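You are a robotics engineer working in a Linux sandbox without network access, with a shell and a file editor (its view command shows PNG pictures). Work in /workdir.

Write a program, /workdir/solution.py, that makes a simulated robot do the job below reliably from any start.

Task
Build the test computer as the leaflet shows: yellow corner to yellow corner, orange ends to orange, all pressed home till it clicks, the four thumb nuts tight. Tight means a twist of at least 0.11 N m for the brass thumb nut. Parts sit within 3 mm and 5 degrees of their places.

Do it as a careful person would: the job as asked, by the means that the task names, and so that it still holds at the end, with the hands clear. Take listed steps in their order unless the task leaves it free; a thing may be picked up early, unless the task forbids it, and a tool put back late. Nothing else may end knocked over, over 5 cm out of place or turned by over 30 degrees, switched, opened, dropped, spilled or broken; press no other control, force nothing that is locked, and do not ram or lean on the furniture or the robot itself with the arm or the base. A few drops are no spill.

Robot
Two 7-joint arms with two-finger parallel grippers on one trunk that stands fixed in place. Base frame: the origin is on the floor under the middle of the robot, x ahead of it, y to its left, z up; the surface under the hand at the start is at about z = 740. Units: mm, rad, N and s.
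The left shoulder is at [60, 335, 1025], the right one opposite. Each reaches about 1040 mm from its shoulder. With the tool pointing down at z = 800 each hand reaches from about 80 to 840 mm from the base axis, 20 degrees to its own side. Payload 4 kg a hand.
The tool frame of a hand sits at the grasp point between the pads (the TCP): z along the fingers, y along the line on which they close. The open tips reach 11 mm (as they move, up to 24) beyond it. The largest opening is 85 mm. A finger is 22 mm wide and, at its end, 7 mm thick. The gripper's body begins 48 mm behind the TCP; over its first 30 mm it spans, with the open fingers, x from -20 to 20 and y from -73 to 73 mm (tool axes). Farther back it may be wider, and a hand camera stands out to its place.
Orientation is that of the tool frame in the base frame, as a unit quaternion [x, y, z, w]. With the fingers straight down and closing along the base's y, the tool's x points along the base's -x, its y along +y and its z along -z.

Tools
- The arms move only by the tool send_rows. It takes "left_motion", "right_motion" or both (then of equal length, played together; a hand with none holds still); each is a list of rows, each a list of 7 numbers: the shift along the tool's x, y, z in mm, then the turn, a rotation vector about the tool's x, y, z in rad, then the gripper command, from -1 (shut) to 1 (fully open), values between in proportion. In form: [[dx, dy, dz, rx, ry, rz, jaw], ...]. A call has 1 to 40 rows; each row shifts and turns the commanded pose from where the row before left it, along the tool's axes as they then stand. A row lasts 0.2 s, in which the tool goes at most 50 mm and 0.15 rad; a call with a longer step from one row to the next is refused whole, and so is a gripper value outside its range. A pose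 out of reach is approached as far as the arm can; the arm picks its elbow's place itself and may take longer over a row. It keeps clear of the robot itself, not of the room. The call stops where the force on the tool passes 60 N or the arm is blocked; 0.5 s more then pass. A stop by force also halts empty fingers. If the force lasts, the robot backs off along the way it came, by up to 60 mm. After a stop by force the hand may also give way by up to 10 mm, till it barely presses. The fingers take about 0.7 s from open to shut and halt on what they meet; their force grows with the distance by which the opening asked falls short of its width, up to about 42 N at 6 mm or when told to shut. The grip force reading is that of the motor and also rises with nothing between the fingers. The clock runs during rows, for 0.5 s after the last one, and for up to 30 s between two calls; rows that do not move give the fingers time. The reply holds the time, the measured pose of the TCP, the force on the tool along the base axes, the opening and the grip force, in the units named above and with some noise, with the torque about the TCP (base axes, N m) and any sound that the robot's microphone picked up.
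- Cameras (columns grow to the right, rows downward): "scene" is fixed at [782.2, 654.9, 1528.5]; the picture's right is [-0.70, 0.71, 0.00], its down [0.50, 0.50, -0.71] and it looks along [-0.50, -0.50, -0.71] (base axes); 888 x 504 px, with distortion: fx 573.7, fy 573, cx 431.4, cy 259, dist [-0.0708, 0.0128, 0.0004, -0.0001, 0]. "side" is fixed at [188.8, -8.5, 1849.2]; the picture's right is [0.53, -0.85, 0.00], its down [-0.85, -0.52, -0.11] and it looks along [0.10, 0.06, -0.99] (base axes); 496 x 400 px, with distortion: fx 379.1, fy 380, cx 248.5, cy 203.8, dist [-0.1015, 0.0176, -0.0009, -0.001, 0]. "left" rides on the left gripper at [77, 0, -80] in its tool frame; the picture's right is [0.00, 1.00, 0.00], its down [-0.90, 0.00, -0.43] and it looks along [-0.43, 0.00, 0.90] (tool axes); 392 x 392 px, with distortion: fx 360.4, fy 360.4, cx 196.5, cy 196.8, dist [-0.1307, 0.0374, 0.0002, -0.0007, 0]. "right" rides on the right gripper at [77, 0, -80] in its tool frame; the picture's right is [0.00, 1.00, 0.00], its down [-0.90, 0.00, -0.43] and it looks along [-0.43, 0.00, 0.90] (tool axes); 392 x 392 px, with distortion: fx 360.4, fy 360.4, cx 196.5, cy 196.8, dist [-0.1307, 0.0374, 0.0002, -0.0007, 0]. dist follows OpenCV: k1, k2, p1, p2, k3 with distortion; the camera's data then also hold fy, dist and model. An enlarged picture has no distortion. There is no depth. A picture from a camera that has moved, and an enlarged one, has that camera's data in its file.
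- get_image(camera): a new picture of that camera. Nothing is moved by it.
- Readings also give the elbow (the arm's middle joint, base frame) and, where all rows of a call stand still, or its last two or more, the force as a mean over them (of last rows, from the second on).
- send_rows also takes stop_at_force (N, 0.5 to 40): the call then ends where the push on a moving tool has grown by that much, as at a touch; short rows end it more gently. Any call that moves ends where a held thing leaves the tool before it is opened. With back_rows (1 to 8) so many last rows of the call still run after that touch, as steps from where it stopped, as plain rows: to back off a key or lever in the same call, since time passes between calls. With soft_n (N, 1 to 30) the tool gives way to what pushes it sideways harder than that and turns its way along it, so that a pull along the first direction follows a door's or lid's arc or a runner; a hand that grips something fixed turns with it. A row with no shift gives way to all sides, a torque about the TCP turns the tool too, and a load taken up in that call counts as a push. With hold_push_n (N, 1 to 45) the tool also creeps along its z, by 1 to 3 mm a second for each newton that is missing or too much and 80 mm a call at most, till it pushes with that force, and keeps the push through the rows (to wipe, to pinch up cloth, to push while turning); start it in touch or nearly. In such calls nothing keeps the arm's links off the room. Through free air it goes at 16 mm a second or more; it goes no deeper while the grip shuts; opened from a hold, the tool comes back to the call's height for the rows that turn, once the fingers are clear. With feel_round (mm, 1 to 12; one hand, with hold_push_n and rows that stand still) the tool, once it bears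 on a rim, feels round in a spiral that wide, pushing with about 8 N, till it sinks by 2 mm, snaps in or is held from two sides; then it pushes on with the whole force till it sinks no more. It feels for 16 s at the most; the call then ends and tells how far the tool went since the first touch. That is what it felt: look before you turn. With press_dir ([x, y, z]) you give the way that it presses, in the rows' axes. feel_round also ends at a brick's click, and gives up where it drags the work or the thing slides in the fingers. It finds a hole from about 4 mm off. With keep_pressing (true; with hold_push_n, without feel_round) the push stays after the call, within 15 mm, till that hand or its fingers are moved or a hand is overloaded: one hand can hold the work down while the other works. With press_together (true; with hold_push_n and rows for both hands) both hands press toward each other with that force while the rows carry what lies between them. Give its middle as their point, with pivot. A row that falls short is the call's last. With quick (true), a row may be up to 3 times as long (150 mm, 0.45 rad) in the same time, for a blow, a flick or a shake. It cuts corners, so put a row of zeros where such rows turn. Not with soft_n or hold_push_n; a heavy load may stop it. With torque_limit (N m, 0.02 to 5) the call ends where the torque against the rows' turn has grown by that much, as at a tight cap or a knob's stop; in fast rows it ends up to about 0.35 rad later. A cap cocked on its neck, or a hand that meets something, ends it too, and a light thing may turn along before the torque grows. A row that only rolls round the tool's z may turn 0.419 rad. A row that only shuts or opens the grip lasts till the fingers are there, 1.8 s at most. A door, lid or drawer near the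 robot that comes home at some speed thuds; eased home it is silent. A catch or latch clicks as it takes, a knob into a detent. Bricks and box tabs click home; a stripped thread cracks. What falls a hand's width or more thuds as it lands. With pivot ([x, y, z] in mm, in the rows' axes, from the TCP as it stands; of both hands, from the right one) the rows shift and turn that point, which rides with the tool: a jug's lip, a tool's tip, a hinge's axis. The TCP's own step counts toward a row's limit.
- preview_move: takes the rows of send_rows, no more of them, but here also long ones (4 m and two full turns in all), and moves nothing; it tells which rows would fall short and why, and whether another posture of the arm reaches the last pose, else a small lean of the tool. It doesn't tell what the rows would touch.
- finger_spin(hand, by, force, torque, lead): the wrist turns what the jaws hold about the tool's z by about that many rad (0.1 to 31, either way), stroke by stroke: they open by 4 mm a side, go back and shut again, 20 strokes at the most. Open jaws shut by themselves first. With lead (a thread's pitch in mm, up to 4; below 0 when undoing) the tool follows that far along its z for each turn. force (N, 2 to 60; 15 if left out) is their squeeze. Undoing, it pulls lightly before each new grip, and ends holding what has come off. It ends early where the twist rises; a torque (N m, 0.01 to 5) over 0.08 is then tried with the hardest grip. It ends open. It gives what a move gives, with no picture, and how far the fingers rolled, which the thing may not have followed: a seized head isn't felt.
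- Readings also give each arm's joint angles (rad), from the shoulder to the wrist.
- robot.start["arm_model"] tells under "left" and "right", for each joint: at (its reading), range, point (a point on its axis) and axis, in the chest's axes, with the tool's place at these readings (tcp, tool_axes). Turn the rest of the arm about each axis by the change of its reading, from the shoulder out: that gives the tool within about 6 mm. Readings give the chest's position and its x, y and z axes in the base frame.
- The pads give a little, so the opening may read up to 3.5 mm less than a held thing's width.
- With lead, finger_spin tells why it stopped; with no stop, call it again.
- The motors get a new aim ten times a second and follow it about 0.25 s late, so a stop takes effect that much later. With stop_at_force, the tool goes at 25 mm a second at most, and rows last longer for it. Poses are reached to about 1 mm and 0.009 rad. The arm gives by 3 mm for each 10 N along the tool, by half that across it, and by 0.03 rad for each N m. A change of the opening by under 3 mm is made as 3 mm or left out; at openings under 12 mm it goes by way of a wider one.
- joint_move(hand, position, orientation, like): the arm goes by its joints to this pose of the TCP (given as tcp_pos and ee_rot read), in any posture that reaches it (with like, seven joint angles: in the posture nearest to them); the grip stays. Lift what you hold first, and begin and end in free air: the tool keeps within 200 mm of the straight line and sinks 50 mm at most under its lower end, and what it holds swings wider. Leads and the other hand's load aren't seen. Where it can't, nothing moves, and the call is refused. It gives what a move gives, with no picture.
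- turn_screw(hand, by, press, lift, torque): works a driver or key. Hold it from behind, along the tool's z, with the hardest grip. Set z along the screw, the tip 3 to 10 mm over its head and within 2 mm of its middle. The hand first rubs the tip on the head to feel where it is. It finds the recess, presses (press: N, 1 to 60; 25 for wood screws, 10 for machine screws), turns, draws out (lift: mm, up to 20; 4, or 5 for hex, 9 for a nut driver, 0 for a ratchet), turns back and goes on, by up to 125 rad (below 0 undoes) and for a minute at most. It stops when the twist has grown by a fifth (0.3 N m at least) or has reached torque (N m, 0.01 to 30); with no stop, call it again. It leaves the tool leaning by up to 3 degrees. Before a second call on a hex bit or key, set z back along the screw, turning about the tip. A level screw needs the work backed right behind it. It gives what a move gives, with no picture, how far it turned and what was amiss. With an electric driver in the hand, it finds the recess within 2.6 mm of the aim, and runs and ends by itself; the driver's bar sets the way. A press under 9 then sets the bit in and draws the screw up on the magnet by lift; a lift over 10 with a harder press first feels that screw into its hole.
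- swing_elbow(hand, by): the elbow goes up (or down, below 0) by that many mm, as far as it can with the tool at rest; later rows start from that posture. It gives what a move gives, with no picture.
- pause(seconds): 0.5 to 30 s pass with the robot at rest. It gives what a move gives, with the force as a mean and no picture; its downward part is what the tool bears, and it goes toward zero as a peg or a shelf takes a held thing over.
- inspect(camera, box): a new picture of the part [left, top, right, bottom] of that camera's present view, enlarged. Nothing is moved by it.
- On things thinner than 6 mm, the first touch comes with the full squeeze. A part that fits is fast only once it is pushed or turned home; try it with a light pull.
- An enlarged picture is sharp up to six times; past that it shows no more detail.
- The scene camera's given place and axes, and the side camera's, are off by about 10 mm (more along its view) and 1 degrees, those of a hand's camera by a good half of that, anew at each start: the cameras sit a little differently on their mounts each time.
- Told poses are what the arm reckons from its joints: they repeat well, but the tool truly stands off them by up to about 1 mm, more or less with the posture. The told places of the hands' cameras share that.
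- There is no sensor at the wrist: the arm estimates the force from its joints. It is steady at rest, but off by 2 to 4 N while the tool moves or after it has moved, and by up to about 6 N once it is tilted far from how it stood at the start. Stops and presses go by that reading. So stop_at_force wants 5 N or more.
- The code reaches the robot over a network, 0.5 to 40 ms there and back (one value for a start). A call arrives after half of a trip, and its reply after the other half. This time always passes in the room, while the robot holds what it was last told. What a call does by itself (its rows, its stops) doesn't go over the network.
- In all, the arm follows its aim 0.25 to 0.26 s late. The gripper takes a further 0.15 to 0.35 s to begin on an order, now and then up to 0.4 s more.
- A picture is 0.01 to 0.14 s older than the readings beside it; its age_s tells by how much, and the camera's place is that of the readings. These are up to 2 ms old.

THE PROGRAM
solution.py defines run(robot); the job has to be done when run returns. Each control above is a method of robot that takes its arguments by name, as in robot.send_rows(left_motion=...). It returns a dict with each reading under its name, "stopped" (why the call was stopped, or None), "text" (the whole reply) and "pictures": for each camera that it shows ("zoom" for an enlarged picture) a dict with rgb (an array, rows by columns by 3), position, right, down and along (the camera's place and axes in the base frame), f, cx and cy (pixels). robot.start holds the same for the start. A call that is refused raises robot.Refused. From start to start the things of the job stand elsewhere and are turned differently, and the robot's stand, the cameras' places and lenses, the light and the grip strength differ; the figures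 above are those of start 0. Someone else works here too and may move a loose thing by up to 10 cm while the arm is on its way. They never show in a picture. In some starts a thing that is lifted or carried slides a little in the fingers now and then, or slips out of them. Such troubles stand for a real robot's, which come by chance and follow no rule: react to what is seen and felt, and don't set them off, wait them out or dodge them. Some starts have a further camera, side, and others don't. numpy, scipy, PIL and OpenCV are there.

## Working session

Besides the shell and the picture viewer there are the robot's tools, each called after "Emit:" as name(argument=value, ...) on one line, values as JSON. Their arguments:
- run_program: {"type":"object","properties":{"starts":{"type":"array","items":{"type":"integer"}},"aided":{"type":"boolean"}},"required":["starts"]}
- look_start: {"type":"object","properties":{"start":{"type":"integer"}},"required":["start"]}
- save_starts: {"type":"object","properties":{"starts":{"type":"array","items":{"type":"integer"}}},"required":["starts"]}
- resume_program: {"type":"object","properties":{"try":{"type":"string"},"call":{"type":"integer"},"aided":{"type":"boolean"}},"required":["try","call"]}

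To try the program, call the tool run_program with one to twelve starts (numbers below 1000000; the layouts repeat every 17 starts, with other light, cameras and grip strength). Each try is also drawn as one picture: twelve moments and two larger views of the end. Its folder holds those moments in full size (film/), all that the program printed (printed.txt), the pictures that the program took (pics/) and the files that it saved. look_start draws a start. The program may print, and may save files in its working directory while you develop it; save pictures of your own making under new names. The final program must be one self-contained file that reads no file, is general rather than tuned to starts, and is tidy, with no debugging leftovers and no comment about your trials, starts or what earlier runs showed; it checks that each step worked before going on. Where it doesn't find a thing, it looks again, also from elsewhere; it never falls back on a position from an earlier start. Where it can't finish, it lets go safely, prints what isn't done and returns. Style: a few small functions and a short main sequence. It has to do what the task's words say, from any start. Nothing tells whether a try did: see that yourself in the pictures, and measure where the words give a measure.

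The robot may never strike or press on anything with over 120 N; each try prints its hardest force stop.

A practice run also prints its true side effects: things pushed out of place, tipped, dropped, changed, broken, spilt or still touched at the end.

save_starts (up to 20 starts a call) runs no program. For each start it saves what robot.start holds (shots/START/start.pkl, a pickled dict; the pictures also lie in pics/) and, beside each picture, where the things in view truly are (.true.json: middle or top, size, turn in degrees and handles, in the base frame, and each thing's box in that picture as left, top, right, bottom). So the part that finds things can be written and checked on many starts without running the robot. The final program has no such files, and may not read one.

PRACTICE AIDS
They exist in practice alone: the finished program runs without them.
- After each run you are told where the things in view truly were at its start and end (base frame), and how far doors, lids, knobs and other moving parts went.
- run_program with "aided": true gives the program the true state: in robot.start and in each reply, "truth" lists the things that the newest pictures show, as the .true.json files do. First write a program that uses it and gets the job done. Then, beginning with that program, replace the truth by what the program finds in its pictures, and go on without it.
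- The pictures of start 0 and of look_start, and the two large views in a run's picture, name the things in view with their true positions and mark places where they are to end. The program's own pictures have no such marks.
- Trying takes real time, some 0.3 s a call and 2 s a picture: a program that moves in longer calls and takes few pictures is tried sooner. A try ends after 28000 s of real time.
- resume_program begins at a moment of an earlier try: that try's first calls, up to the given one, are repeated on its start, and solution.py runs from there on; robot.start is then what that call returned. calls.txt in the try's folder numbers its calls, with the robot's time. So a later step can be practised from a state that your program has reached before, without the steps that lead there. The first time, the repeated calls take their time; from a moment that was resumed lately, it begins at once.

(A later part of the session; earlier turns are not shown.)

```bash
cd /workdir; cat w/src/a_geometry.py w/src/b_models.py
```

```text
import collections
import contextlib
import functools
import itertools
import re

import cv2
import numpy as np
from scipy.spatial.transform import Rotation


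class Trouble(Exception):
    """A step did not come out as it should."""


# ---------------------------------------------------------------- poses (4 x 4 matrices, mm)

def shift(x=0.0, y=0.0, z=0.0):
    T = np.eye(4)
    T[:3, 3] = x, y, z
    return T


def twist(v):
    """The pose with shift v[:3] and rotation vector v[3:]."""
    T = shift(*v[:3])
    T[:3, :3] = cv2.Rodrigues(np.array(v[3:6], float))[0]
    return T


def untwist(T):
    return np.r_[T[:3, 3], Rotation.from_matrix(T[:3, :3]).as_rotvec()]


def turn(axis, degrees):
    return twist(np.radians(degrees) * np.eye(6)[3 + "xyz".index(axis)])


def inv(T):
    back = np.eye(4)
    back[:3, :3] = T[:3, :3].T
    back[:3, 3] = -T[:3, 3] @ T[:3, :3]
    return back


def carry(T, points):
    return np.asarray(points, float) @ T[:3, :3].T + T[:3, 3]


def apart(A, B):
    """Distance (mm) and angle (degrees) between two poses."""
    v = untwist(inv(A) @ B)
    return np.linalg.norm(v[:3]), np.degrees(np.linalg.norm(v[3:]))


def unit(v):
    return v / np.maximum(np.linalg.norm(v, axis=-1, keepdims=True), 1e-9)


def slant(T):
    """Degrees between a tool's or camera's z and straight down."""
    return np.degrees(np.arccos(np.clip(-T[2, 2], -1, 1)))


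SAME, DOWN = np.eye(4), turn("y", 180)


# ---------------------------------------------------------------- solids made of boxes and upright rods

def box(x, y, z):
    """A box; each extent is a (from, to) pair, or a width centred on zero."""
    lo, hi = np.array([e if isinstance(e, tuple) else (-e / 2, e / 2) for e in (x, y, z)], float).T
    return np.r_[(lo + hi) / 2, np.abs(hi - lo) / 2, 0]


def block(x, y, dx, dy, z):
    return box((x - dx / 2, x + dx / 2), (y - dy / 2, y + dy / 2), z)


def rod(x, y, diameter, z):
    return np.r_[block(x, y, diameter, diameter, z)[:6], 1]


CORNERS = np.array(list(itertools.product((-1, 1), repeat=3)), float)


class Solid:
    """Pieces fill space and may be listed under their colour, where flat ones are only paint; marks only add edges."""

    def __init__(self, pieces=(), marks=(), spacing=1.0, **painted):
        self.pieces = np.array([piece for piece in itertools.chain(pieces, *painted.values()) if piece[3:6].all()])
        self.drawn, self.spacing, self.painted = np.array([*self.pieces, *marks]), spacing, painted
        self.corners = (self.pieces[:, None, :3] + CORNERS * self.pieces[:, None, 3:6]).reshape(-1, 3)
        self.middle = (self.corners.min(0) + self.corners.max(0)) / 2
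        self.radius = np.linalg.norm(self.corners - self.middle, axis=1).max()

    def edges(self):
        """Rows of piece number, place in the piece (-1..1), direction, and side for a rod's flank."""
        rows = []
        for k, piece in enumerate(self.drawn):
            half = piece[3:6]
            ends = [(-1, 1) if h else (1,) for h in half]
            if piece[6]:
                rim = np.pi * self.spread(np.pi * half[0])
                rows += [(k, np.cos(a), np.sin(a), z, -np.sin(a), np.cos(a), 0, 0) for z in ends[2] for a in rim]
                rows += [(k, 0, 0, z, 0, 0, 1, side) for side in (-1, 1) for z in self.spread(half[2])]
                continue
            for axis in range(3):
                places = itertools.product(*[self.spread(half[i]) if i == axis else ends[i] for i in range(3)])
                rows += [(k, *place, *np.eye(3)[axis], 0) for place in places]
        return np.array(rows)

    def patches(self):
        """Points spread over the painted faces, as many for each colour, and the names of their colours."""
        chance, points = np.random.default_rng(0), []
        for pieces in map(np.array, self.painted.values()):
            areas = (pieces[:, [4, 5, 3]] * pieces[:, [5, 3, 4]]).ravel()
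            for face in chance.choice(len(areas), 150, p=areas / areas.sum()):
                piece, place = pieces[face // 3], chance.uniform(-0.75, 0.75, 3)
                if piece[6] and face % 3 < 2:
                    place[:2] = unit(place[:2])
                else:
                    place[face % 3] = np.sign(place[face % 3])
                points.append(piece[:3] + piece[3:6] * place)
        return np.reshape(points, (-1, 3)), np.repeat(list(self.painted), 150)

    def paint(self, colour):
        return self.patches[0][self.patches[1] == colour]

    def spread(self, half):
        n = round(2 * half / self.spacing)
        return (np.arange(n) + 0.5) * 2 / max(n, 1) - 1

    def edge_points(self, rows, eye):
        """Where these edge rows lie as seen from the eye, or from each of several eyes."""
        piece = self.drawn[rows[:, 0].astype(int)]
        way = eye[..., None, :2] - piece[:, :2]
        flank = np.arccos(np.minimum(1, piece[:, 3] / (np.linalg.norm(way, axis=-1) + 1e-6)))
        a = np.arctan2(way[..., 1], way[..., 0]) + rows[:, 7] * flank
        return piece[:, :3] + piece[:, 3:6] * (rows[:, 1:4] + np.stack([np.cos(a), np.sin(a), 0 * a], -1) * np.abs(rows[:, 7:]))

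    def hides(self, points, eye, grow=-0.03):
        """Which points have a piece between them and the eye."""
        points, way = (np.moveaxis(a, -1, 0).astype(np.float32) for a in (points, eye - points + 1e-5))
        hidden = np.zeros(points.shape[1:], bool)
        for piece in self.pieces.astype(np.float32):
            start, half = [p - c for p, c in zip(points, piece)], piece[3:6] + np.float32(grow)
            spans = [(-s / w, h / np.abs(w)) for s, w, h in zip(start, way, half)]
            if piece[6]:
                a = way[0] ** 2 + way[1] ** 2
                square = half[0] ** 2 * a - (start[0] * way[1] - start[1] * way[0]) ** 2
                spans[:2] = [(-(start[0] * way[0] + start[1] * way[1]) / a, np.sign(square) * np.sqrt(np.abs(square)) / a)]
            enter = functools.reduce(np.maximum, [mid - reach for mid, reach in spans], 0)
            hidden |= enter < functools.reduce(np.minimum, [mid + reach for mid, reach in spans], 1)
        return hidden

    def at(self, T):
        """The pieces as rows of middle, half sizes and axes, in the frame that T leads to."""
        return np.c_[carry(T, self.pieces[:, :3]), self.pieces[:, 3:6], np.tile(T[:3, :3].T.ravel(), (len(self.pieces), 1))]


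def gaps(first, second):
    """For each box of first, its least gap to the boxes of second (separating axes)."""
    between = second[None, :, :3] - first[:, None, :3]
    size = np.linalg.norm(first[:, 3:6], axis=1)[:, None] + np.linalg.norm(second[:, 3:6], axis=1)
    gap = np.linalg.norm(between, axis=2) - size
    i, j = np.nonzero(gap < 40)
    A, B = first[i, 6:].reshape(-1, 3, 3), second[j, 6:].reshape(-1, 3, 3)
    axes = unit(np.concatenate([A, B, np.cross(A[:, :, None], B[:, None] + 1e-5).reshape(-1, 9, 3)], axis=1))
    spans = np.abs(axes @ A.transpose(0, 2, 1)) @ first[i, 3:6, None] + np.abs(axes @ B.transpose(0, 2, 1)) @ second[j, 3:6, None]
    gap[i, j] = (np.abs(axes @ between[i, j, :, None]) - spans).max(axis=(1, 2), initial=-np.inf)
    return gap.min(axis=1, initial=np.inf)


# ---------------------------------------------------------------- the gripper, in the tool's frame

def tip_reach(opening):
    return np.sqrt(57.49 ** 2 - (opening / 2 - 5.6) ** 2) - 33


@functools.cache
def fingers(narrow, wide):
    """The room that the fingers take between two openings."""
    near, far, pieces = tip_reach(wide), tip_reach(narrow), [box(40, 138, (-100, -58)), box(30, 60, (-70, -46))]
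    for s in (-1, 1):
        inner, outer = s * narrow / 2, s * wide / 2
        pieces += [box(22, (inner, outer + s * 6.5), (near - 38, far - 3)), box(16, (inner, outer + s * 6.5), (far - 3, far)),
                   box(15, (inner, outer + s * 11), (near - 38, far - 6.5)), box(15, (inner, outer + s * 13.2), (near - 38, far - 9.5)),
                   *(box(width, (inner, s * (wide / 2 + 32 + max(37 - wide / 2, 0) * share)), (-70, far - back))
                     for width, back, share in ((30, 38, 0.15), (38, 54, 0.45), (38, 68, 0.75)))]
    return Solid(pieces)


WRIST = Solid([box(78, 80, (-150, -95)), box((-58, 0), 50, (-122, -82)),
               box((0, 102), 34, (-130, -81)), box(96, 110, (-310, -140)), box((0, 85), 92, (-170, -132))])
SIGHT, SIGHT_PLACE = Solid([box(14, 18, (-130, -28))]), shift(z=20) @ turn("y", -37)
PALM = Solid([box(30, 60, (-70, -36))])
PAD_AXES = turn("x", 90)
OPEN_PADS = Solid([piece for s in (-1, 1) for piece in (
    box(22, (-26.5, 6), (s * 42.6, s * 44.1)), box(22, (-26.5, 6), (s * 44.1, s * 49.1)),
    box(12, (5.9, 11), (s * 42.6, s * 49.1)), *(rod(x, 6, 10, (s * 42.6, s * 49.1)) for x in (-6, 6)))], spacing=0.5)


# ---------------------------------------------------------------- the bench, in the frame of the seated board

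TABLE, MAT, TABLE_EDGE = -38.2, -27.2, -200
STUDS = [(52, -96), (86, 96), (-86, 96), (-86, -68)]
POST = (81.1, -116.1)
PLATE = Solid([box((-107.6, 127.6), (-146.6, 122.6), (-21.6, -13.6)), rod(*POST, 10.6, (-13.6, 79.3)), rod(*POST, 3.7, (79.3, 87.5)),
               *(rod(*stud, 8.4, (-13.6, -1.6)) for stud in STUDS), *(rod(*stud, 3.8, (-1.6, 8.2)) for stud in STUDS)],
              [block(0, y, 121, 41, (-13.6, -13.6)) for y in (-60, 0, 60)], 1.5)
STUD = Solid([rod(0, 0, 3.8, (0, 8.2))], [rod(0, 0, 1.7, (10.4, 10.4))], 0.25)
HOLDERS = Solid([block(x, y, dx, dy, (MAT, MAT + height)) for x, y, dx, dy, height in (
    (-58.2, -207.1, 26, 26, 13.6), (-62.2, -289.1, 48, 48, 15), (-62.2, -372.1, 20, 20, 8.6), (-128.2, -207.1, 18, 36, 9),
    (-128.2, -262.1, 19, 27.5, 10), (-128.2, -317.1, 18, 25.5, 10), (-128.2, -372.1, 20, 27.5, 13), (54.8, -227.1, 44, 44, 8),
    (54.8, -295.1, 95, 40.5, 12), (44.3, -353.1, 148, 20, 14), (44.3, -401.1, 148, 20, 14), (147.5, -274.2, 17, 96, 9.5),
    (59.8, 202.9, 152, 25, 14), (59.8, 332.9, 152, 25, 14), *((-100, y, 4, 4, 3) for y in (183, 236, 291, 347)))])
FLOORING = Solid([box((TABLE_EDGE, 700), 2000, (-100, TABLE)), box((-160, 176), (-428, 397), (TABLE, MAT))])
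KIT = Solid(PLATE.pieces[1:], PLATE.drawn[len(PLATE.pieces):], 4, pink=HOLDERS.pieces, teal=FLOORING.pieces[1:], pale=PLATE.pieces[:1])
FURNITURE = Solid([box((-140, 300), (-730, -488), (TABLE, 30)), box((-170, 330), (425, 750), (TABLE, 50)),
                   box((-200, 900), (-900, -735), (TABLE, 900)), box((-600, -208), 2000, (-100, -10))])
LEAFLET = Solid([box((0, 297), 420, (-1, 0))], [], 3)
LEAFLET_STAND, LEAFLET_STRIP = (Solid([box((0, 330), width, (-100, 4))]) for width in (432, 720))
UNSEEN = Solid([box((200, 1200), 3000, (700, 900))])
TRUNK = Solid([rod(60, 335, 110, (700, 1080)), rod(60, -335, 110, (700, 1080)), rod(0, 0, 90, (700, 1700))])


# ---------------------------------------------------------------- the parts, each upright with the end that goes in at z = 0

class Grip:
    """Where the tool stands in the part's frame, the width between the pads, and how little the grip is liked."""

    def __init__(self, pose, width, cost):
        self.pose, self.width, self.cost = pose, width, cost


def grips(point, across, width, bite, leans=(0,), cost=0):
    """Grips that close on the point, across z or across a bearing in degrees, with the tips bite mm past it."""
    base = shift(*point) @ (turn("x", 90) if across == "z" else turn("z", across - 90)) @ DOWN
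    return [Grip(base @ turn("y", lean) @ turn("z", flip) @ shift(z=bite - tip_reach(width)), width, cost)
            for lean in sorted({*leans, *(-a for a in leans)} - {-180}) for flip in (0, 180)]


def low_grips(z, across, width, depth, leans=(30, 38, 45, 52, 60, 75)):
    """Grips on a part that lies on its side: a pad's rounded corner, at height z of the part, ends depth mm below its axis."""
    return [Grip(shift(z=z) @ turn("z", across - 90) @ DOWN @ shift(x=side * (5 - depth)) @ turn("y", -side * lean) @ shift(x=6 * side)
                 @ turn("z", flip) @ shift(z=5 - tip_reach(width)), width, 2)
            for lean in leans for side in (-1, 1) for flip in (0, 180)]


def presses(z, x=0, y=0, opening=0, bearings=range(0, 180, 30)):
    """Poses with the fingertips on a part's top."""
    return [grip for bearing in bearings for grip in grips((x, y, z), bearing, opening, 0)]


class Part:
    """Seat is its place on the board, travel how far it slides in, home where its holder keeps it; with presses it clicks in."""

    def __init__(self, name, solid, grips, seat, travel, home=None, turns=(0, 180), presses=()):
        self.name, self.solid, self.travel, self.turns, self.presses = name, solid, travel, turns, presses
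        self.seat, self.home = shift(*seat), home and shift(*home)
        self.pose, self.last, self.seated, self.large = None, None, False, solid.radius > 50
        boxes = solid.at(SAME)[solid.pieces[:, 6] == 0]
        beside = [Grip(grip.pose @ shift(x), grip.width, grip.cost + abs(x) / 2) for grip in grips for x in (0, -3.5, 3.5)]
        self.grips = [grip for grip in beside if all(gaps(near.at(grip.pose), boxes).min() > 0
                                                     for near in (fingers(grip.width + 1, grip.width + 1), PALM, WRIST))]

    def lose(self):
        self.last, self.pose = self.last if self.pose is None else self.pose, None


ROUND = range(0, 360, 30)
ANY_LEAN = range(0, 181, 15)
BOARD = Solid(
    [block(-35.5, -92.6, 114.5, 23.4, (0, 32.5)), block(-34.2, -68.1, 84.5, 16.1, (0, 20.3)),
     block(-22, -5, 50.1, 50.1, (0, 3)), block(-84, 20, 9.6, 17.1, (0, 9.6)), block(47, -25, 8.7, 17.1, (0, 6.6)),
     block(40, -62, 6.4, 25, (0, 5.9)), block(47, 15, 18.1, 16.1, (0, 4)), block(72, -14.5, 7.8, 89.2, (0, 11)),
     block(83, 66, 7.7, 15.1, (0, 6.6)), block(-16, 97, 52.2, 10.2, (0, 12.5)), block(-27, -51.5, 78, 8, (0, 5)),
     *(rod(x, -5, 11.1, (0, 8)) for x in (-62, 18)), *(rod(47, y, 8.5, (0, 4)) for y in (1, 29)),
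     *(block(-7, y, 144, 6.7, (0, 7)) for y in (54, 63.5, 73, 82.5)), *(rod(x, -42, 6, (0, 7)) for x in range(-62, 9, 10))],
    [block(-22, -5, 36.2, 36.2, (3.1, 3.1)), block(-22, -5, 16, 12, (3.1, 3.1)), *(rod(*stud, 4.6, (0, 0)) for stud in STUDS)], 1.2,
    green=[box(190, 210, (-1.6, 0))])
NUT = Solid([], [rod(0, 0, 4.4, (14, 14))], 0.4, gold=[rod(0, 0, 15, (4, 14)), rod(0, 0, 9.5, (0, 4))])
PROCESSOR = Solid([], [], 0.6, gold=[block(-12.5, 12.5, 5, 5, (5, 5))], green=[box(40, 40, (0, 1.3))], pale=[box(31.7, 31.7, (1.3, 5))])
FRAME = Solid([box(56.8, 56.8, (0, 6.8))], [box(34.7, 34.7, (6.8, 6.8))], 0.8,
              red=[piece for s in (-23, 23) for z in (0, 6.8) for piece in (block(s, 0, 10, 56, (z, z)), block(0, s, 56, 10, (z, z)))])
HEAT_SINK = Solid([rod(0, y, 3.4, (0, 4)) for y in (-14, 14)], [], 0.8,
                  blue=[box(26, 36, (4, 7)), *(block(x, 0, 1.6, 36, (7, 18)) for x in np.linspace(-12.2, 12.2, 7))])
WIRELESS = Solid([], [], 0.5, gold=[box(1.0, 19.6, (0, 5.9))], pale=[box(8.3, 29.7, (5.9, 33.4))])
SECURITY = Solid([box(3, 11.6, (0, 6.5))], [], 0.4, red=[box(5.6, 15.4, (6.5, 27.7))])
BEEPER = Solid([], [rod(0, 0, 2.6, (23.7, 23.7))], 0.4, black=[rod(0, 0, 11.8, (14, 23.5)), box(5.1, 11, (6.1, 14)), box(2.5, 10, (0, 6.1))])
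BOOT_STICK = Solid([], [], 0.5, gold=[box(7.5, 16.4, (9.4, 46.7))], pale=[box(4.4, 12, (0, 9.4))])
MEMORY = Solid([], [], 1.0, orange=[box((-66.5, -50), 6, (6, 35))], pale=[box((-50, 66.3), 6, (6, 35))], gold=[box(129, 1.3, (0, 6))])
COOLER = Solid(
    [box(84, 40.2, (37.5, 107.9)), box(92, 13.4, (15, 17)), *(rod(x, y, 5.9, (20, 109.6)) for x in (-28, 28) for y in (-12, 12)),
     *(piece for x in (-40, 40) for piece in (rod(x, 0, 4.2, (0.5, 15)), rod(x, 0, 8.6, (17, 23))))], [], 1.2,
    orange=[box(34, 34, (5.9, 14))],
    black=[box(88, (20, 48.7), (29, 32)), *(piece for s in (-1, 1) for piece in (block(s * 42.8, 34.3, 2.4, 28.8, (32, 68)), block(s * 38.6, 47.5, 10.8, 2.4, (32, 68))))])
FAN = Solid([box(79.6, 25, (0, 79.6))], [], 1.0, orange=[box(32.2, 20, (79.6, 81.4))])
CARD = Solid([box((-1.6, 18.4), (-88.6, -87.6), (1.5, 77.2)), box((-1.6, 18.4), (-109.2, -87.6), (76.2, 77.2))], [rod(9.1, -101.6, 5.7, (77.2, 77.2))], 1.2,
             gold=[box(1.6, 80, (0, 8))], blue=[box(1.6, (-88.6, 60.5), (8, 66.5))], black=[box((0.8, 16.3), (-71.1, 51.1), (14.9, 65))])


def kit_parts():
    """The parts in the leaflet's order."""
    def nut(x, y, z):
        held = [g for a in range(0, 180, 10) for g in grips((0, 0, 9), a, 16, 4, (0, 15, 30) * (a % 30 == 0)) + low_grips(12.5, a, 16, 6.4)
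                + grips((0, 0, 7), a, 16, 0, (135,), 3)]
        return Part("thumb nut", NUT, held, (x, y, z), 9, turns=ROUND)

    def memory(y, home):
        held = [g for x in (0, -20, 20, -40, 40) for bite in (5.5, 12) for g in grips((x, 0, 35), 90, 6, bite, cost=abs(x) / 10 + 6 / bite)]
        held += [g for x in (-45, 0, 45) for g in grips((x, 0, 17.5), "z", 35, 2.1, (0, 180))]
        return Part("memory module", MEMORY, held, (-5, y, 1.5), 6, (44.8, home, MAT), (0,), presses(35))

    def module(name, solid, thickness, width, height, seat, travel, home=None):
        held = grips((0, 0, height - 8), 0, thickness, 7, (0, 15)) + grips((0, 0, height - 8), 90, width, 7, (0, 15), 1)
        held += low_grips(height - 6, 90, width, thickness / 2 - 0.9) + low_grips(height - 6, 0, thickness, 6.5)
        held += [g for across, span in ((0, thickness), (90, width)) for g in grips((0, 0, height - 12), across, span, 3, (135,), 3)]
        return Part(name, solid, held, seat, travel, home, presses=presses(height))

    return [
        Part("mainboard", BOARD, [g for x in (-20, -5, -35) for g in grips((x, -92.6, 27), 90, 23.4, 5.5, cost=abs(x + 20) / 5)],
             (0, 0, 0), 10, (59.8, 267.9, -11.6), (0,)),
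        *(nut(*stud, 0) for stud in STUDS[:3]),
        Part("processor", PROCESSOR, [g for a in (0, 90) for g in grips((0, 0, 3.2), a, 32, 1.4) + grips((0, 0, 0.6), a, 40, 3, (180,))],
             (-22, -5, 3), 3, (-58.2, -207.1, -13.6), (0,)),
        Part("socket frame", FRAME, [g for y in (-18, 18) for g in grips((0, y, 4), 0, 57, 2.5) + grips((y, 0, 4), 90, 57, 2.5)],
             (-22, -5, 0.5), 5, (-62.2, -289.1, -17.2), (0, 90, 180, 270), presses(6.8, opening=39, bearings=(0, 90))),
        Part("chipset heat sink", HEAT_SINK, [g for across, width in ((0, 26), (90, 36)) for bite in (5, 1)
                                              for g in grips((0, 0, 12), across, width, bite, ANY_LEAN, 2.5 - bite / 2)],
             (47, 15, 0), 4, (-62.2, -372.1, -22.6), presses=presses(18)),
        module("wireless module", WIRELESS, 8.5, 29.7, 33.4, (40, -62, 0.3), 6, (-128.2, -207.1, -23.2)),
        module("security module", SECURITY, 6, 15.6, 27.7, (47, -25, 0.5), 6, (-128.2, -262.1, -23.2)),
        Part("beeper module", BEEPER, [g for a in range(0, 180, 10) for g in grips((0, 0, 19), a, 12, 4, (0, 15) * (a % 30 == 0))
                                       + low_grips(21, a, 12, 4.8) + grips((0, 0, 15), a, 12, 2.5, (135,), 3)],
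             (83, 66, 0.5), 6, (-128.2, -317.1, -23.2), presses=presses(23.5)),
        module("boot stick", BOOT_STICK, 8, 16.6, 46.7, (-84, 20, 0.5), 9, (-128.2, -372.1, -23.2)),
        memory(63.5, -353.1), memory(82.5, -401.1),
        Part("tower cooler", COOLER, grips((0, 0, 92), 90, 40, 14, (0, 15, 30)) + grips((0, -6, 90), 0, 84, 10, range(0, 91, 10))
             + [g for x in (-22, 22) for g in grips((x, 0, 90), 90, 40, 10, (30, 45, 60, 75), 2)],
             (-22, -5, 2.4), 6, (54.8, -227.1, -25.2), (0,), presses(108)),
        Part("cooler fan", FAN, grips((0, 0, 68), 0, 80, 12, (0, 15)) + low_grips(68, 0, 80, 9)
             + [g for x in (-25, 0, 25) for g in grips((x, 0, 68), 90, 25, 10, (0, 45))],
             (-22, 28.3, 33.8), 37, (54.8, -295.1, MAT), presses=presses(81.4)),
        Part("video card", CARD, [g for y in (-5, -20, -35, 20) for g in grips((7.6, y, 56), 0, 17, 8, (0, 15, 30), abs(y + 15) / 10)]
             + [g for y in (-28, 28) for g in grips((0, y, 33.2), "z", 66.5, 6, (75, 90, 105))]
             + [g for y in (-55, -30, 35) for g in grips((10, y, 40), "z", 50, 6, (75, 90, 105))],
             (72, -14.5, 2), 9, (147.5, -274.2, MAT), (0,), presses(66.5, 0, 0)),
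        nut(*POST, 79.3)]
```

```bash
cd /workdir; cat w/src/c_vision.py w/src/d_arm.py
```

```text
# ---------------------------------------------------------------- pictures

# Ranges of hue, saturation and brightness against the picture as a whole.
COLOURS = {"red": ((-14, 9), (0.58, 1), (0.15, 9)), "orange": ((8, 32), (0.45, 1), (0.15, 9)), "gold": ((32, 66), (0.3, 1), (0.15, 9)),
           "green": ((100, 180), (0.25, 1), (0.1, 9)), "blue": ((208, 250), (0.5, 1), (0.05, 9)), "teal": ((170, 230), (0.13, 0.5), (0.35, 9)),
           "pink": ((-35, 14), (0.2, 0.6), (0.4, 9)), "black": ((-60, 300), (0, 0.4), (0, 0.45)), "pale": ((-60, 300), (0, 0.17), (0.4, 9)),
           "grey": ((-60, 300), (0, 0.17), (0, 9))}


def cast(rgb):
    """A camera's colour cast, from the greyer half of a picture."""
    tints = (rgb / (rgb.mean(axis=2, keepdims=True) + 1e-3))[(rgb.min(axis=2) > 20) & (rgb.max(axis=2) < 250)]
    spread = np.ptp(tints, axis=1)
    return np.median(tints[spread <= np.median(spread)], axis=0)


class View:
    """An enlarged picture with the true pose of its camera."""

    def __init__(self, picture, pose, white, screens=()):
        self.rgb, self.pose, self.screens, self.masks = (picture["rgb"] / white).astype(np.float32), pose, list(screens), {}
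        self.f, self.centre = picture["f"], np.array([picture["cx"], picture["cy"]]) - 0.5
        self.size = np.array(self.rgb.shape[1::-1])
        self.smooth = cv2.GaussianBlur(self.rgb, (0, 0), 0.9)
        self.slopes = [cv2.Sobel(self.smooth, -1, *d, scale=1 / 8) for d in ((1, 0), (0, 1))]

    def mask(self, colour):
        if not self.masks:
            hue, saturation, value = cv2.split(cv2.cvtColor(self.smooth, cv2.COLOR_RGB2HSV))
            channels = (hue + 60) % 360 - 60, saturation, value / np.percentile(value, 70)
            self.masks = {name: np.all([(low <= c) & (c <= high) for c, (low, high) in zip(channels, ranges)], axis=0) for name, ranges in COLOURS.items()}
        return self.masks[colour]

    def project(self, points):
        c = carry(inv(self.pose), points)
        return self.centre + self.f * c[..., :2] / np.maximum(c[..., 2:], 1.0)

    def inside(self, pixels, rim=3):
        return np.all((pixels > rim) & (pixels < self.size - 1 - rim), axis=-1)

    def on_level(self, pixels, z):
        """Where the rays through these pixels meet the height z."""
        flat = (np.asarray(pixels) - self.centre) / self.f
        ray = np.concatenate([flat, flat[..., :1] * 0 + 1], axis=-1) @ self.pose[:3, :3].T
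        return self.pose[:3, 3] + ray * (z - self.pose[2, 3]) / ray[..., 2:]

    def shows(self, points, grow=0.15):
        """Which points are in the picture and not behind one of the known things."""
        shown = self.inside(self.project(points))
        for solid, T in self.screens:
            back = inv(T)
            shown[shown] = ~solid.hides(carry(back, points[shown]), carry(back, self.pose[:3, 3]), grow)
        return shown

    def visible_edges(self, solid, T):
        eye = carry(inv(T), self.pose[:3, 3])
        points = solid.edge_points(solid.edges, eye)
        shown = self.shows(carry(T, points))
        shown[shown] = ~solid.hides(points[shown], eye)
        return solid.edges[shown]

    def trace(self, solid, T, rows):
        """The points of these edge rows, their pixels and their normals in the picture."""
        points = carry(T, solid.edge_points(rows, carry(inv(T), self.pose[:3, 3])))
        pixels = self.project(points)
        along = unit(self.project(points + 0.1 * rows[:, 4:7] @ T[:3, :3].T) - pixels)
        return points, pixels, along[:, ::-1] * (1, -1)

    def contrast(self, pixels, normals):
        """The slope of colour across the given normals, less that along the edges."""
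        gx, gy = (sample(s, pixels) for s in self.slopes)
        nx, ny = normals[..., :1], normals[..., 1:]
        across, along = (np.sqrt(((gx * a + gy * b) ** 2).sum(-1)) for a, b in ((nx, ny), (ny, -nx)))
        return np.maximum(across - along, 0)

    def nearest_edges(self, pixels, normals, reach):
        """Per pixel, how far along its normal the likeliest edge lies, and how distinct that is."""
        steps = np.arange(-int(reach) - 2, int(reach) + 3, dtype=np.float32)
        c = self.contrast(pixels[:, None] + steps[:, None] * normals[:, None], normals[:, None])
        before, here, after = c[:, :-2], c[:, 1:-1], c[:, 2:]
        distinct = here / (here + FAINT) * ((here >= before) & (here > after))
        best = (distinct * np.exp(-(steps[1:-1] / reach) ** 2)).argmax(1)
        before, here, after, distinct = (a[np.arange(len(c)), best] for a in (before, here, after, distinct))
        return steps[1:-1][best] + np.clip((after - before) / (4 * here - 2 * before - 2 * after + 1e-6), -1, 1), distinct


FAINT = 4.0


def sample(image, pixels):
    grid = np.asarray(pixels, np.float32).reshape(len(pixels), -1, 2)
    return cv2.remap(image, grid, None, cv2.INTER_LINEAR).reshape(*pixels.shape[:-1], *image.shape[2:])


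def fit(solid, T, views, reach, loose=(20, 20, 20, 30, 30, 30), slack=0.02, rounds=12, axes=SAME):
    """Pull the pose T until the solid's edges lie on those in the views; give it with the share of edges met.

    Edges are first sought within reach mm. The pose may leave T by about loose (mm and degrees, along the
    given axes), and each camera may be about slack mm beside its place.
    """
    first, offsets = T @ shift(*solid.middle), np.zeros((len(views), 2))
    root = np.kron(np.eye(2), axes[:3, :3].T @ T[:3, :3]) / np.r_[loose[:3], np.radians(loose[3:])][:, None]
    stiff = np.eye(6 + offsets.size) / slack ** 2
    stiff[:6, :6] = root.T @ root
    met = np.zeros(2)
    for count, left in enumerate(np.linspace(1, 0, rounds)):
        if count % 4 == 0:
            edges = [view.visible_edges(solid, T) for view in views]
        centre = T @ shift(*solid.middle)
        H, g = stiff, -stiff @ np.r_[untwist(inv(first) @ centre), offsets.ravel()]
        met = np.zeros(2)
        for k, view in enumerate(views):
            if len(edges[k]) < 5:
                continue
            points, pixels, normals = view.trace(solid, T, edges[k])
            ray = carry(inv(view.pose), points)
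            scale = view.f / ray[:, 2].mean()
            window = 1.5 * max(reach * scale / 1.5, 1) ** left
            miss, distinct = view.nearest_edges(pixels + offsets[k] * scale, normals, window)
            pull = np.c_[normals, -(normals * ray[:, :2]).sum(1) / ray[:, 2]] * view.f / ray[:, 2:]
            pull = pull @ view.pose[:3, :3].T @ T[:3, :3]
            J = np.zeros((len(points), len(g)))
            J[:, :6] = np.c_[pull, np.cross(carry(inv(centre), points), pull)]
            J[:, 6 + 2 * k:8 + 2 * k] = normals * scale
            weight = distinct ** 2 / (1 + (2 * miss / window) ** 2) / (window ** 2 * 4)
            H, g = H + J.T @ (J * weight[:, None]), g + J.T @ (weight * miss)
            met += (distinct * np.exp(-(miss / max(1.5, 0.15 * scale)) ** 2)).sum(), len(points)
        step = np.linalg.solve(H, g)
        T, offsets = centre @ twist(step) @ shift(*-solid.middle), offsets + step[6:].reshape(-1, 2)
    return T, met[0] / max(met[1], 30)


def colouring(solid, T, views, cue=None):
    """A factor of about 1 or less for how well the solid's colours show in the views; the cue must be in sight."""
    points, names = solid.patches
    counts = {name: np.array([3.0 * (name != cue), 3]) for name in solid.painted}
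    for view in views:
        shown = view.shows(carry(T, points)) & ~solid.hides(points, carry(inv(T), view.pose[:3, 3]))
        x, y = view.project(carry(T, points[shown])).round().astype(int).T
        for name, count in counts.items():
            met = view.mask(name)[y, x][names[shown] == name]
            count += met.sum(), len(met)
    shares = {name: met / seen for name, (met, seen) in counts.items()}
    return (0.35 + 0.8 * np.mean(list(shares.values()))) * min(0.3 + 2 * shares.get(cue, 1), 1)


def evidence(view, colours, size):
    """Maps, at size pixels a cell, of what speaks for an edge in each of eight directions and for each colour."""
    kernel, maps = np.ones((int(size) // 2 * 2 + 1,) * 2, np.uint8), []
    for a in np.arange(8) * np.pi / 8:
        across, along = (np.linalg.norm(view.slopes[0] * np.cos(b) + view.slopes[1] * np.sin(b), axis=2) for b in (a, a + np.pi / 2))
        strength = np.maximum(across - 1.5 * along, 0).astype(np.float32)
        spread = cv2.GaussianBlur(cv2.dilate(strength / (strength + 2 * FAINT), kernel), (0, 0), size / 2.5)
        maps.append(spread - 0.6 * cv2.blur(spread, (int(5 * size),) * 2) - 0.1)
    for mask in map(view.mask, colours):
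        reward = min(-np.log(mask.mean() + 1e-3) / 3, 1)
        maps.append(PAINT * (cv2.blur(mask.astype(np.float32), kernel.shape) * (reward + 0.5) - 0.5))
    return np.array([cv2.resize(100 * m, None, fx=1 / size, fy=1 / size, interpolation=cv2.INTER_AREA) for m in maps], np.int8)


PAINT = 0.7


def match_table(view, solid, poses, size, span):
    """For each pose, the evidence for it when it is shifted by up to span cells in the picture."""
    pad, few = 2 * span + 1, len(poses) > 99
    maps = np.pad(evidence(view, solid.painted, size), ((0, 0), (pad, pad), (pad, pad)))
    windows = np.lib.stride_tricks.sliding_window_view(maps, (pad, pad), axis=(1, 2))
    rows = solid.edges[np.random.default_rng(0).permutation(len(solid.edges))[:240 if few else 2000]]
    patches = solid.patches[0][::4 if few else 1]
    paints = 8 + np.arange(len(solid.patches[0]))[::4 if few else 1] // 150
    table = []
    for batch in np.array_split(poses, len(poses) // 200 + 1):
        R, t = batch[:, :3, :3], batch[:, None, :3, 3]
        eyes = (view.pose[:3, 3] - t) @ R
        points = np.concatenate([solid.edge_points(rows, eyes[:, 0]), np.tile(patches, (len(batch), 1, 1))], axis=1)
        shown = ~solid.hides(points, eyes)
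        points = points @ R.transpose(0, 2, 1) + t
        shown[shown] = view.shows(points[shown])
        pixels = view.project(points)
        along = view.project(points[:, :len(rows)] + 0.1 * rows[:, 4:7] @ R.transpose(0, 2, 1)) - pixels[:, :len(rows)]
        kinds = np.c_[np.round(np.arctan2(along[..., 0], -along[..., 1]) * 8 / np.pi).astype(int) % 8, np.tile(paints, (len(batch), 1))]
        x, y = np.moveaxis(((pixels + 0.5) / size).astype(int) + span + 1, -1, 0)
        table += [windows[kinds[i, k], y[i, k], x[i, k]].sum(0, np.float32) for i, k in enumerate(shown)]
    return np.array(table)


def search(solid, poses, views, reach, cell, best=1, axes=SAME):
    """The poses, shifted by up to reach (mm along each of the axes), that match the views best."""
    poses = np.array(poses)
    moves = np.array(list(itertools.product(*[cell * np.arange(-(r // cell), r // cell + 1) for r in reach]))) @ axes[:3, :3].T
    middle, scores = np.mean([carry(T, solid.middle) for T in poses], axis=0), 0
    for view in views:
        size = cell * view.f / carry(inv(view.pose), middle)[2]
        cells = np.round((view.project(middle + moves) - view.project(middle)) / size).astype(int)
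        span = np.abs(cells).max()
        scores += match_table(view, solid, poses, size, span)[:, cells[:, 1] + span, cells[:, 0] + span]
    return [shift(*moves[scores[i].argmax()]) @ poses[i] for i in np.argsort(-scores.max(1))[:best]]


@functools.cache
def attitudes(rolls):
    """Turns that point z everywhere, each rolled about z through so many degrees."""
    tilts = np.degrees(np.arccos(np.linspace(1, -1, 170)))
    return np.array([turn("z", 137.5 * k) @ turn("y", tilt) @ turn("z", roll) for k, tilt in enumerate(tilts) for roll in range(0, rolls, 15)])


WOBBLES = np.array([twist((0, 0, 0, *v)) for v in itertools.product(np.radians(np.arange(-24, 25, 8)), repeat=3)])


def recognise(part, views, clue):
    """The pose, however it is turned, in which the part lies with the clue's colour on the clue's ray; with its score."""
    def unlike(T, others, degrees):
        return all(apart(T, other @ turn("z", angle))[1] > degrees for other in others for angle in part.turns)

    solid, fits, tried, turns = part.solid, [], [], attitudes(360 // len(part.turns))
    cell, anchor = solid.radius / 9, solid.paint(clue.colour).mean(0)
    heights = -((solid.corners - anchor) @ turns[:, 2, :3].T).min(0)
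    poses = np.array([shift(*clue.spot + clue.rise * height) @ R for R, height in zip(turns, heights)]) @ shift(*-anchor)
    for reach, step, distinct in [(6 + 4 * cell, cell, 22)] + [(3 * cell, cell / 2, 7)] * 6:
        guesses = []
        for T in search(solid, poses, views, (reach, reach, min(reach, 12 + step)), step, 60):
            if len(guesses) < 8 and unlike(T, guesses, distinct):
                guesses.append(T)
        for T in guesses:
            T, score = fit(solid, T, views, 1.5 * step, slack=0.6)
            fits.append((T, score * colouring(solid, T, views, clue.colour)))
        fits.sort(key=lambda found: -found[1])
        fresh = [T for T, _ in fits if unlike(T, tried, 14)]
        if not fresh or tried and not 0.2 < fits[0][1] < 0.6:
            break
        tried.append(fresh[0])
        poses = fresh[0] @ shift(*solid.middle) @ WOBBLES @ shift(*-solid.middle)
    return fits[0]


# ---------------------------------------------------------------- one arm with its gripper and camera

class Linkage:
    """The kinematics of one arm, in the base frame."""

    def __init__(self, start, side):
        model, chest = start["arm_model"][side], np.array(start["chest position"])
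        self.zero, self.limits = np.array(model["at"]), np.array(model["range"])
        self.points, self.axes = np.array(model["point"]) + chest, unit(np.array(model["axis"]))
        self.tool = shift(*(chest + model["tcp"]))
        self.tool[:3, :3] = np.array(model["tool_axes"]).T
        self.shoulder = self.points[1]

    def forward(self, q):
        """The tool's pose, and a point and the direction of each joint's axis."""
        turns = Rotation.from_rotvec(self.axes * (q - self.zero)[:, None]).as_matrix()
        R, t, points, axes = np.eye(3), np.zeros(3), np.zeros((7, 3)), np.zeros((7, 3))
        for i in range(7):
            points[i], axes[i] = R @ self.points[i] + t, R @ self.axes[i]
            R = R @ turns[i]
            t = points[i] - R @ self.points[i]
        T = shift(*t)
        T[:3, :3] = R
        return T @ self.tool, points, axes

    def solve(self, T):
        """Joint angles with the elbow up that reach T well inside their ranges, or None."""
        wrist = carry(T, (0, 0, -310)) - self.shoulder
        length = np.linalg.norm(wrist)
        if not 255 < length < 722:
            return None
        bend = np.arccos((length ** 2 - 421 ** 2 - 314 ** 2) / (2 * 421 * 314))
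        lean = np.arccos(wrist[2] / length) - np.arcsin(314 * np.sin(bend) / length)
        q = np.array([np.arctan2(wrist[1], wrist[0]) * self.axes[0, 2], lean, 0, bend, 0, np.pi - lean - bend, 0])
        for _ in range(25):
            now, points, axes = self.forward(q)
            error = np.r_[(T[:3, 3] - now[:3, 3]) / 300, untwist(T @ inv(now))[3:]]
            if np.abs(error).max() < 1e-3:
                q = (q + np.pi) % (2 * np.pi) - np.pi
                if q[5] < 0:
                    q[4:] = (q[4:] * (1, -1, 1) + (2 * np.pi, np.pi, 2 * np.pi)) % (2 * np.pi) - np.pi
                room = np.minimum(q - self.limits[:, 0], self.limits[:, 1] - q)
                return q if np.all(room > (0.3, 0.2, 0, 0.04, 0.3, 0.1, 0.25)) and q[5] > 0.3 else None
            J = np.delete(np.c_[np.cross(axes, now[:3, 3] - points) / 300, axes], 2, axis=0)
            step = np.linalg.solve(J @ J.T + 1e-3 * np.eye(6), J @ error)
            q += np.insert(step / max(1, np.abs(step).max()), 2, 0)
        return None

    def limbs(self, q):
        """The upper arm and the forearm as boxes."""
        _, points, axes = self.forward(q)
        rows = []
        for A, B, hinge in ((points[1], points[3], axes[1]), (points[3], points[5], axes[3])):
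            along = unit(B - A)
            across = unit(np.cross(along, hinge))
            rows.append(np.r_[(A + B) / 2, 48, 68, np.linalg.norm(B - A) / 2 + 45, across, np.cross(along, across), along])
        return np.array(rows)

    def raised(self, T, height):
        """The pose that much higher, drawn in as far as the arm's length asks."""
        wrist = carry(T, (0, 0, -310)) + (0, 0, height) - self.shoulder
        excess = np.linalg.norm(wrist[:2]) - np.sqrt(max(715 ** 2 - wrist[2] ** 2, 0))
        return shift(*-unit(wrist[:2]) * np.clip(excess, 0, height), height) @ T

    def sweep(self, A, qa, B, qb):
        """Tool poses with their joint angles from A to B, along a straight line in joint angles."""
        fine = [self.forward(qa + (qb - qa) * s)[0] for s in np.linspace(0, 1, 9)]
        n = int(max(max(d / 45, a / 7.8) for d, a in map(apart, fine, fine[1:])) * 8) + 1
        first, last = untwist(inv(fine[0]) @ A), untwist(inv(fine[-1]) @ B)
        return [(self.forward(qa + (qb - qa) * s)[0] @ twist(first + (last - first) * s), qa + (qb - qa) * s) for s in np.linspace(0, 1, n + 1)[1:]]


MOUNT = shift(77, 0, -80) @ turn("y", -25.45) @ turn("z", 90)


def bare(narrow, wide):
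    """The solids of an empty gripper, with their poses in the tool's frame."""
    return [(fingers(narrow, wide), SAME), (WRIST, SAME)]


class Link:
    """The robot with its latest readings."""

    def __init__(self, robot):
        self.robot, self.readings, self.clicks = robot, robot.start, 0

    def act(self, control, **arguments):
        try:
            self.readings = getattr(self.robot, control)(**arguments)
        except self.robot.Refused as refusal:
            raise Trouble(f"{control} was refused: {refusal}")
        self.clicks += len(re.findall("snap|click", str(self.readings.get("heard"))))
        return self.readings


class Hand:
    def __init__(self, link, side):
        self.link, self.side = link, side
        self.arm = Linkage(link.readings, side)
        self.lens = link.readings["pictures"][side]
        self.mount, self.white, self.opening = MOUNT, cast(self.lens["rgb"]), 85.0
        self.part = self.move = self.held = None

    def read(self, name):
        return np.array(self.link.readings[f"{self.side}_{name}"], float)

    def tool(self):
        T = shift(*self.read("tcp_pos"))
        T[:3, :3] = Rotation.from_quat(self.read("ee_rot")).as_matrix()
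        return T

    def send(self, steps, **options):
        rows = [[*map(float, step), self.opening / 42.5 - 1] for step in steps]
        reply = self.link.act("send_rows", **{f"{self.side}_motion": rows}, **options)
        if self.part and self.read("width") < 1.5:
            part, self.part = self.part, None
            part.last = self.tool() @ self.held
            raise Trouble(f"the {part.name} has left the fingers")
        return reply

    def follow(self, poses, stride=48, rest=1, **options):
        """Move through the poses; gives the last reply."""
        poses, steps = [self.tool(), *poses], []
        for A, B in zip(poses, poses[1:]):
            v = untwist(inv(A) @ B)
            n = int(np.ceil(max(np.linalg.norm(v[:3]) / stride, np.linalg.norm(v[3:]) / 0.145) - 1e-4))
            steps += [np.r_[v[:3] / n @ twist(v * i / n)[:3, :3], v[3:] / n] for i in range(n)]
        steps += [np.zeros(6)] * max(rest, not steps)
        for i in range(0, len(steps), 40):
            reply = self.send(steps[i:i + 40], **options)
            if reply["stopped"]:
                break
        return reply

    def settle(self, T):
        """Go to T in a straight line and take out what is left of the error."""
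        for _ in range(3):
            self.follow([T], stride=12)
            distance, angle = apart(self.tool(), T)
            if distance < 0.35 and angle < 0.3:
                break

    def feel(self, T, force, stride=1.2):
        """Creep toward T till the push has grown by force; tells whether it did."""
        return bool(self.follow([T], stride, rest=0, stop_at_force=force)["stopped"])

    def resting_place(self):
        return self.arm.forward(np.array([-0.4, 0.05, 0, 1.65, 0, 1.44, np.clip(self.read("joint angles")[6], -2.5, 2.5)]))[0]

    def cross(self, poses):
        """Follow a long way in stages, raising the elbow wherever it has sunk."""
        for stage in np.array_split(poses, len(poses) // 22 + 1) if poses else ():
            if len(poses) > 6 and abs(self.read("joint angles")[2]) > 0.5:
                self.link.act("swing_elbow", hand=self.side, by=300)
            stopped = self.follow(stage)["stopped"]
            if stopped:
                self.follow([], rest=4)
                raise Trouble(f"the {self.side} arm was stopped: {stopped}")

    def load(self, with_part=True):
        """The solids that ride with the tool, with their poses in its frame."""
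        width = round(float(self.read("width")))
        return bare(width, width) + ([(self.part.solid, self.held)] if self.part and with_part else [])

    def boxes(self):
        return np.vstack([self.arm.limbs(self.read("joint angles")), *(solid.at(self.tool() @ T) for solid, T in self.load())])

    def set_jaws(self, opening):
        if opening != self.opening:
            self.opening = float(opening)
            self.send([np.zeros(6)])

    def look(self, point, radius, screens=()):
        """An enlarged picture of a ball round the point."""
        ray = carry(inv(self.tool() @ self.mount), point)
        flat, (k1, k2) = ray[:2] / ray[2], self.lens["dist"][:2]
        square = min(flat @ flat, 1.0)
        centre = self.lens["f"] * flat * (1 + k1 * square + k2 * square ** 2) + (self.lens["cx"], self.lens["cy"])
        size = np.array(self.lens["rgb"].shape[1::-1])
        half = np.clip(self.lens["f"] * radius / ray[2], 32, size.min() / 2)
        centre = np.clip(centre, half, size - half)
        window = [int(round(v)) for v in (*(centre - half), *(centre + half))]
        picture = self.link.robot.inspect(camera=self.side, box=window)["pictures"]["zoom"]
        T = shift(*self.read("tcp_pos"))
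        T[:3, :3] = Rotation.from_matrix(np.c_[picture["right"], picture["down"], picture["along"]] @ MOUNT[:3, :3].T).as_matrix()
        view = View(picture, T @ self.mount, self.white, screens)
        view.tool = T
        return view


def viewpoint(point, distance, bearing, slant):
    """The tool pose from which the camera sees the point, looking toward bearing at slant degrees from plumb."""
    return shift(*point) @ turn("z", bearing) @ turn("y", -slant) @ DOWN @ turn("z", 90) @ shift(z=-distance) @ inv(MOUNT)
```

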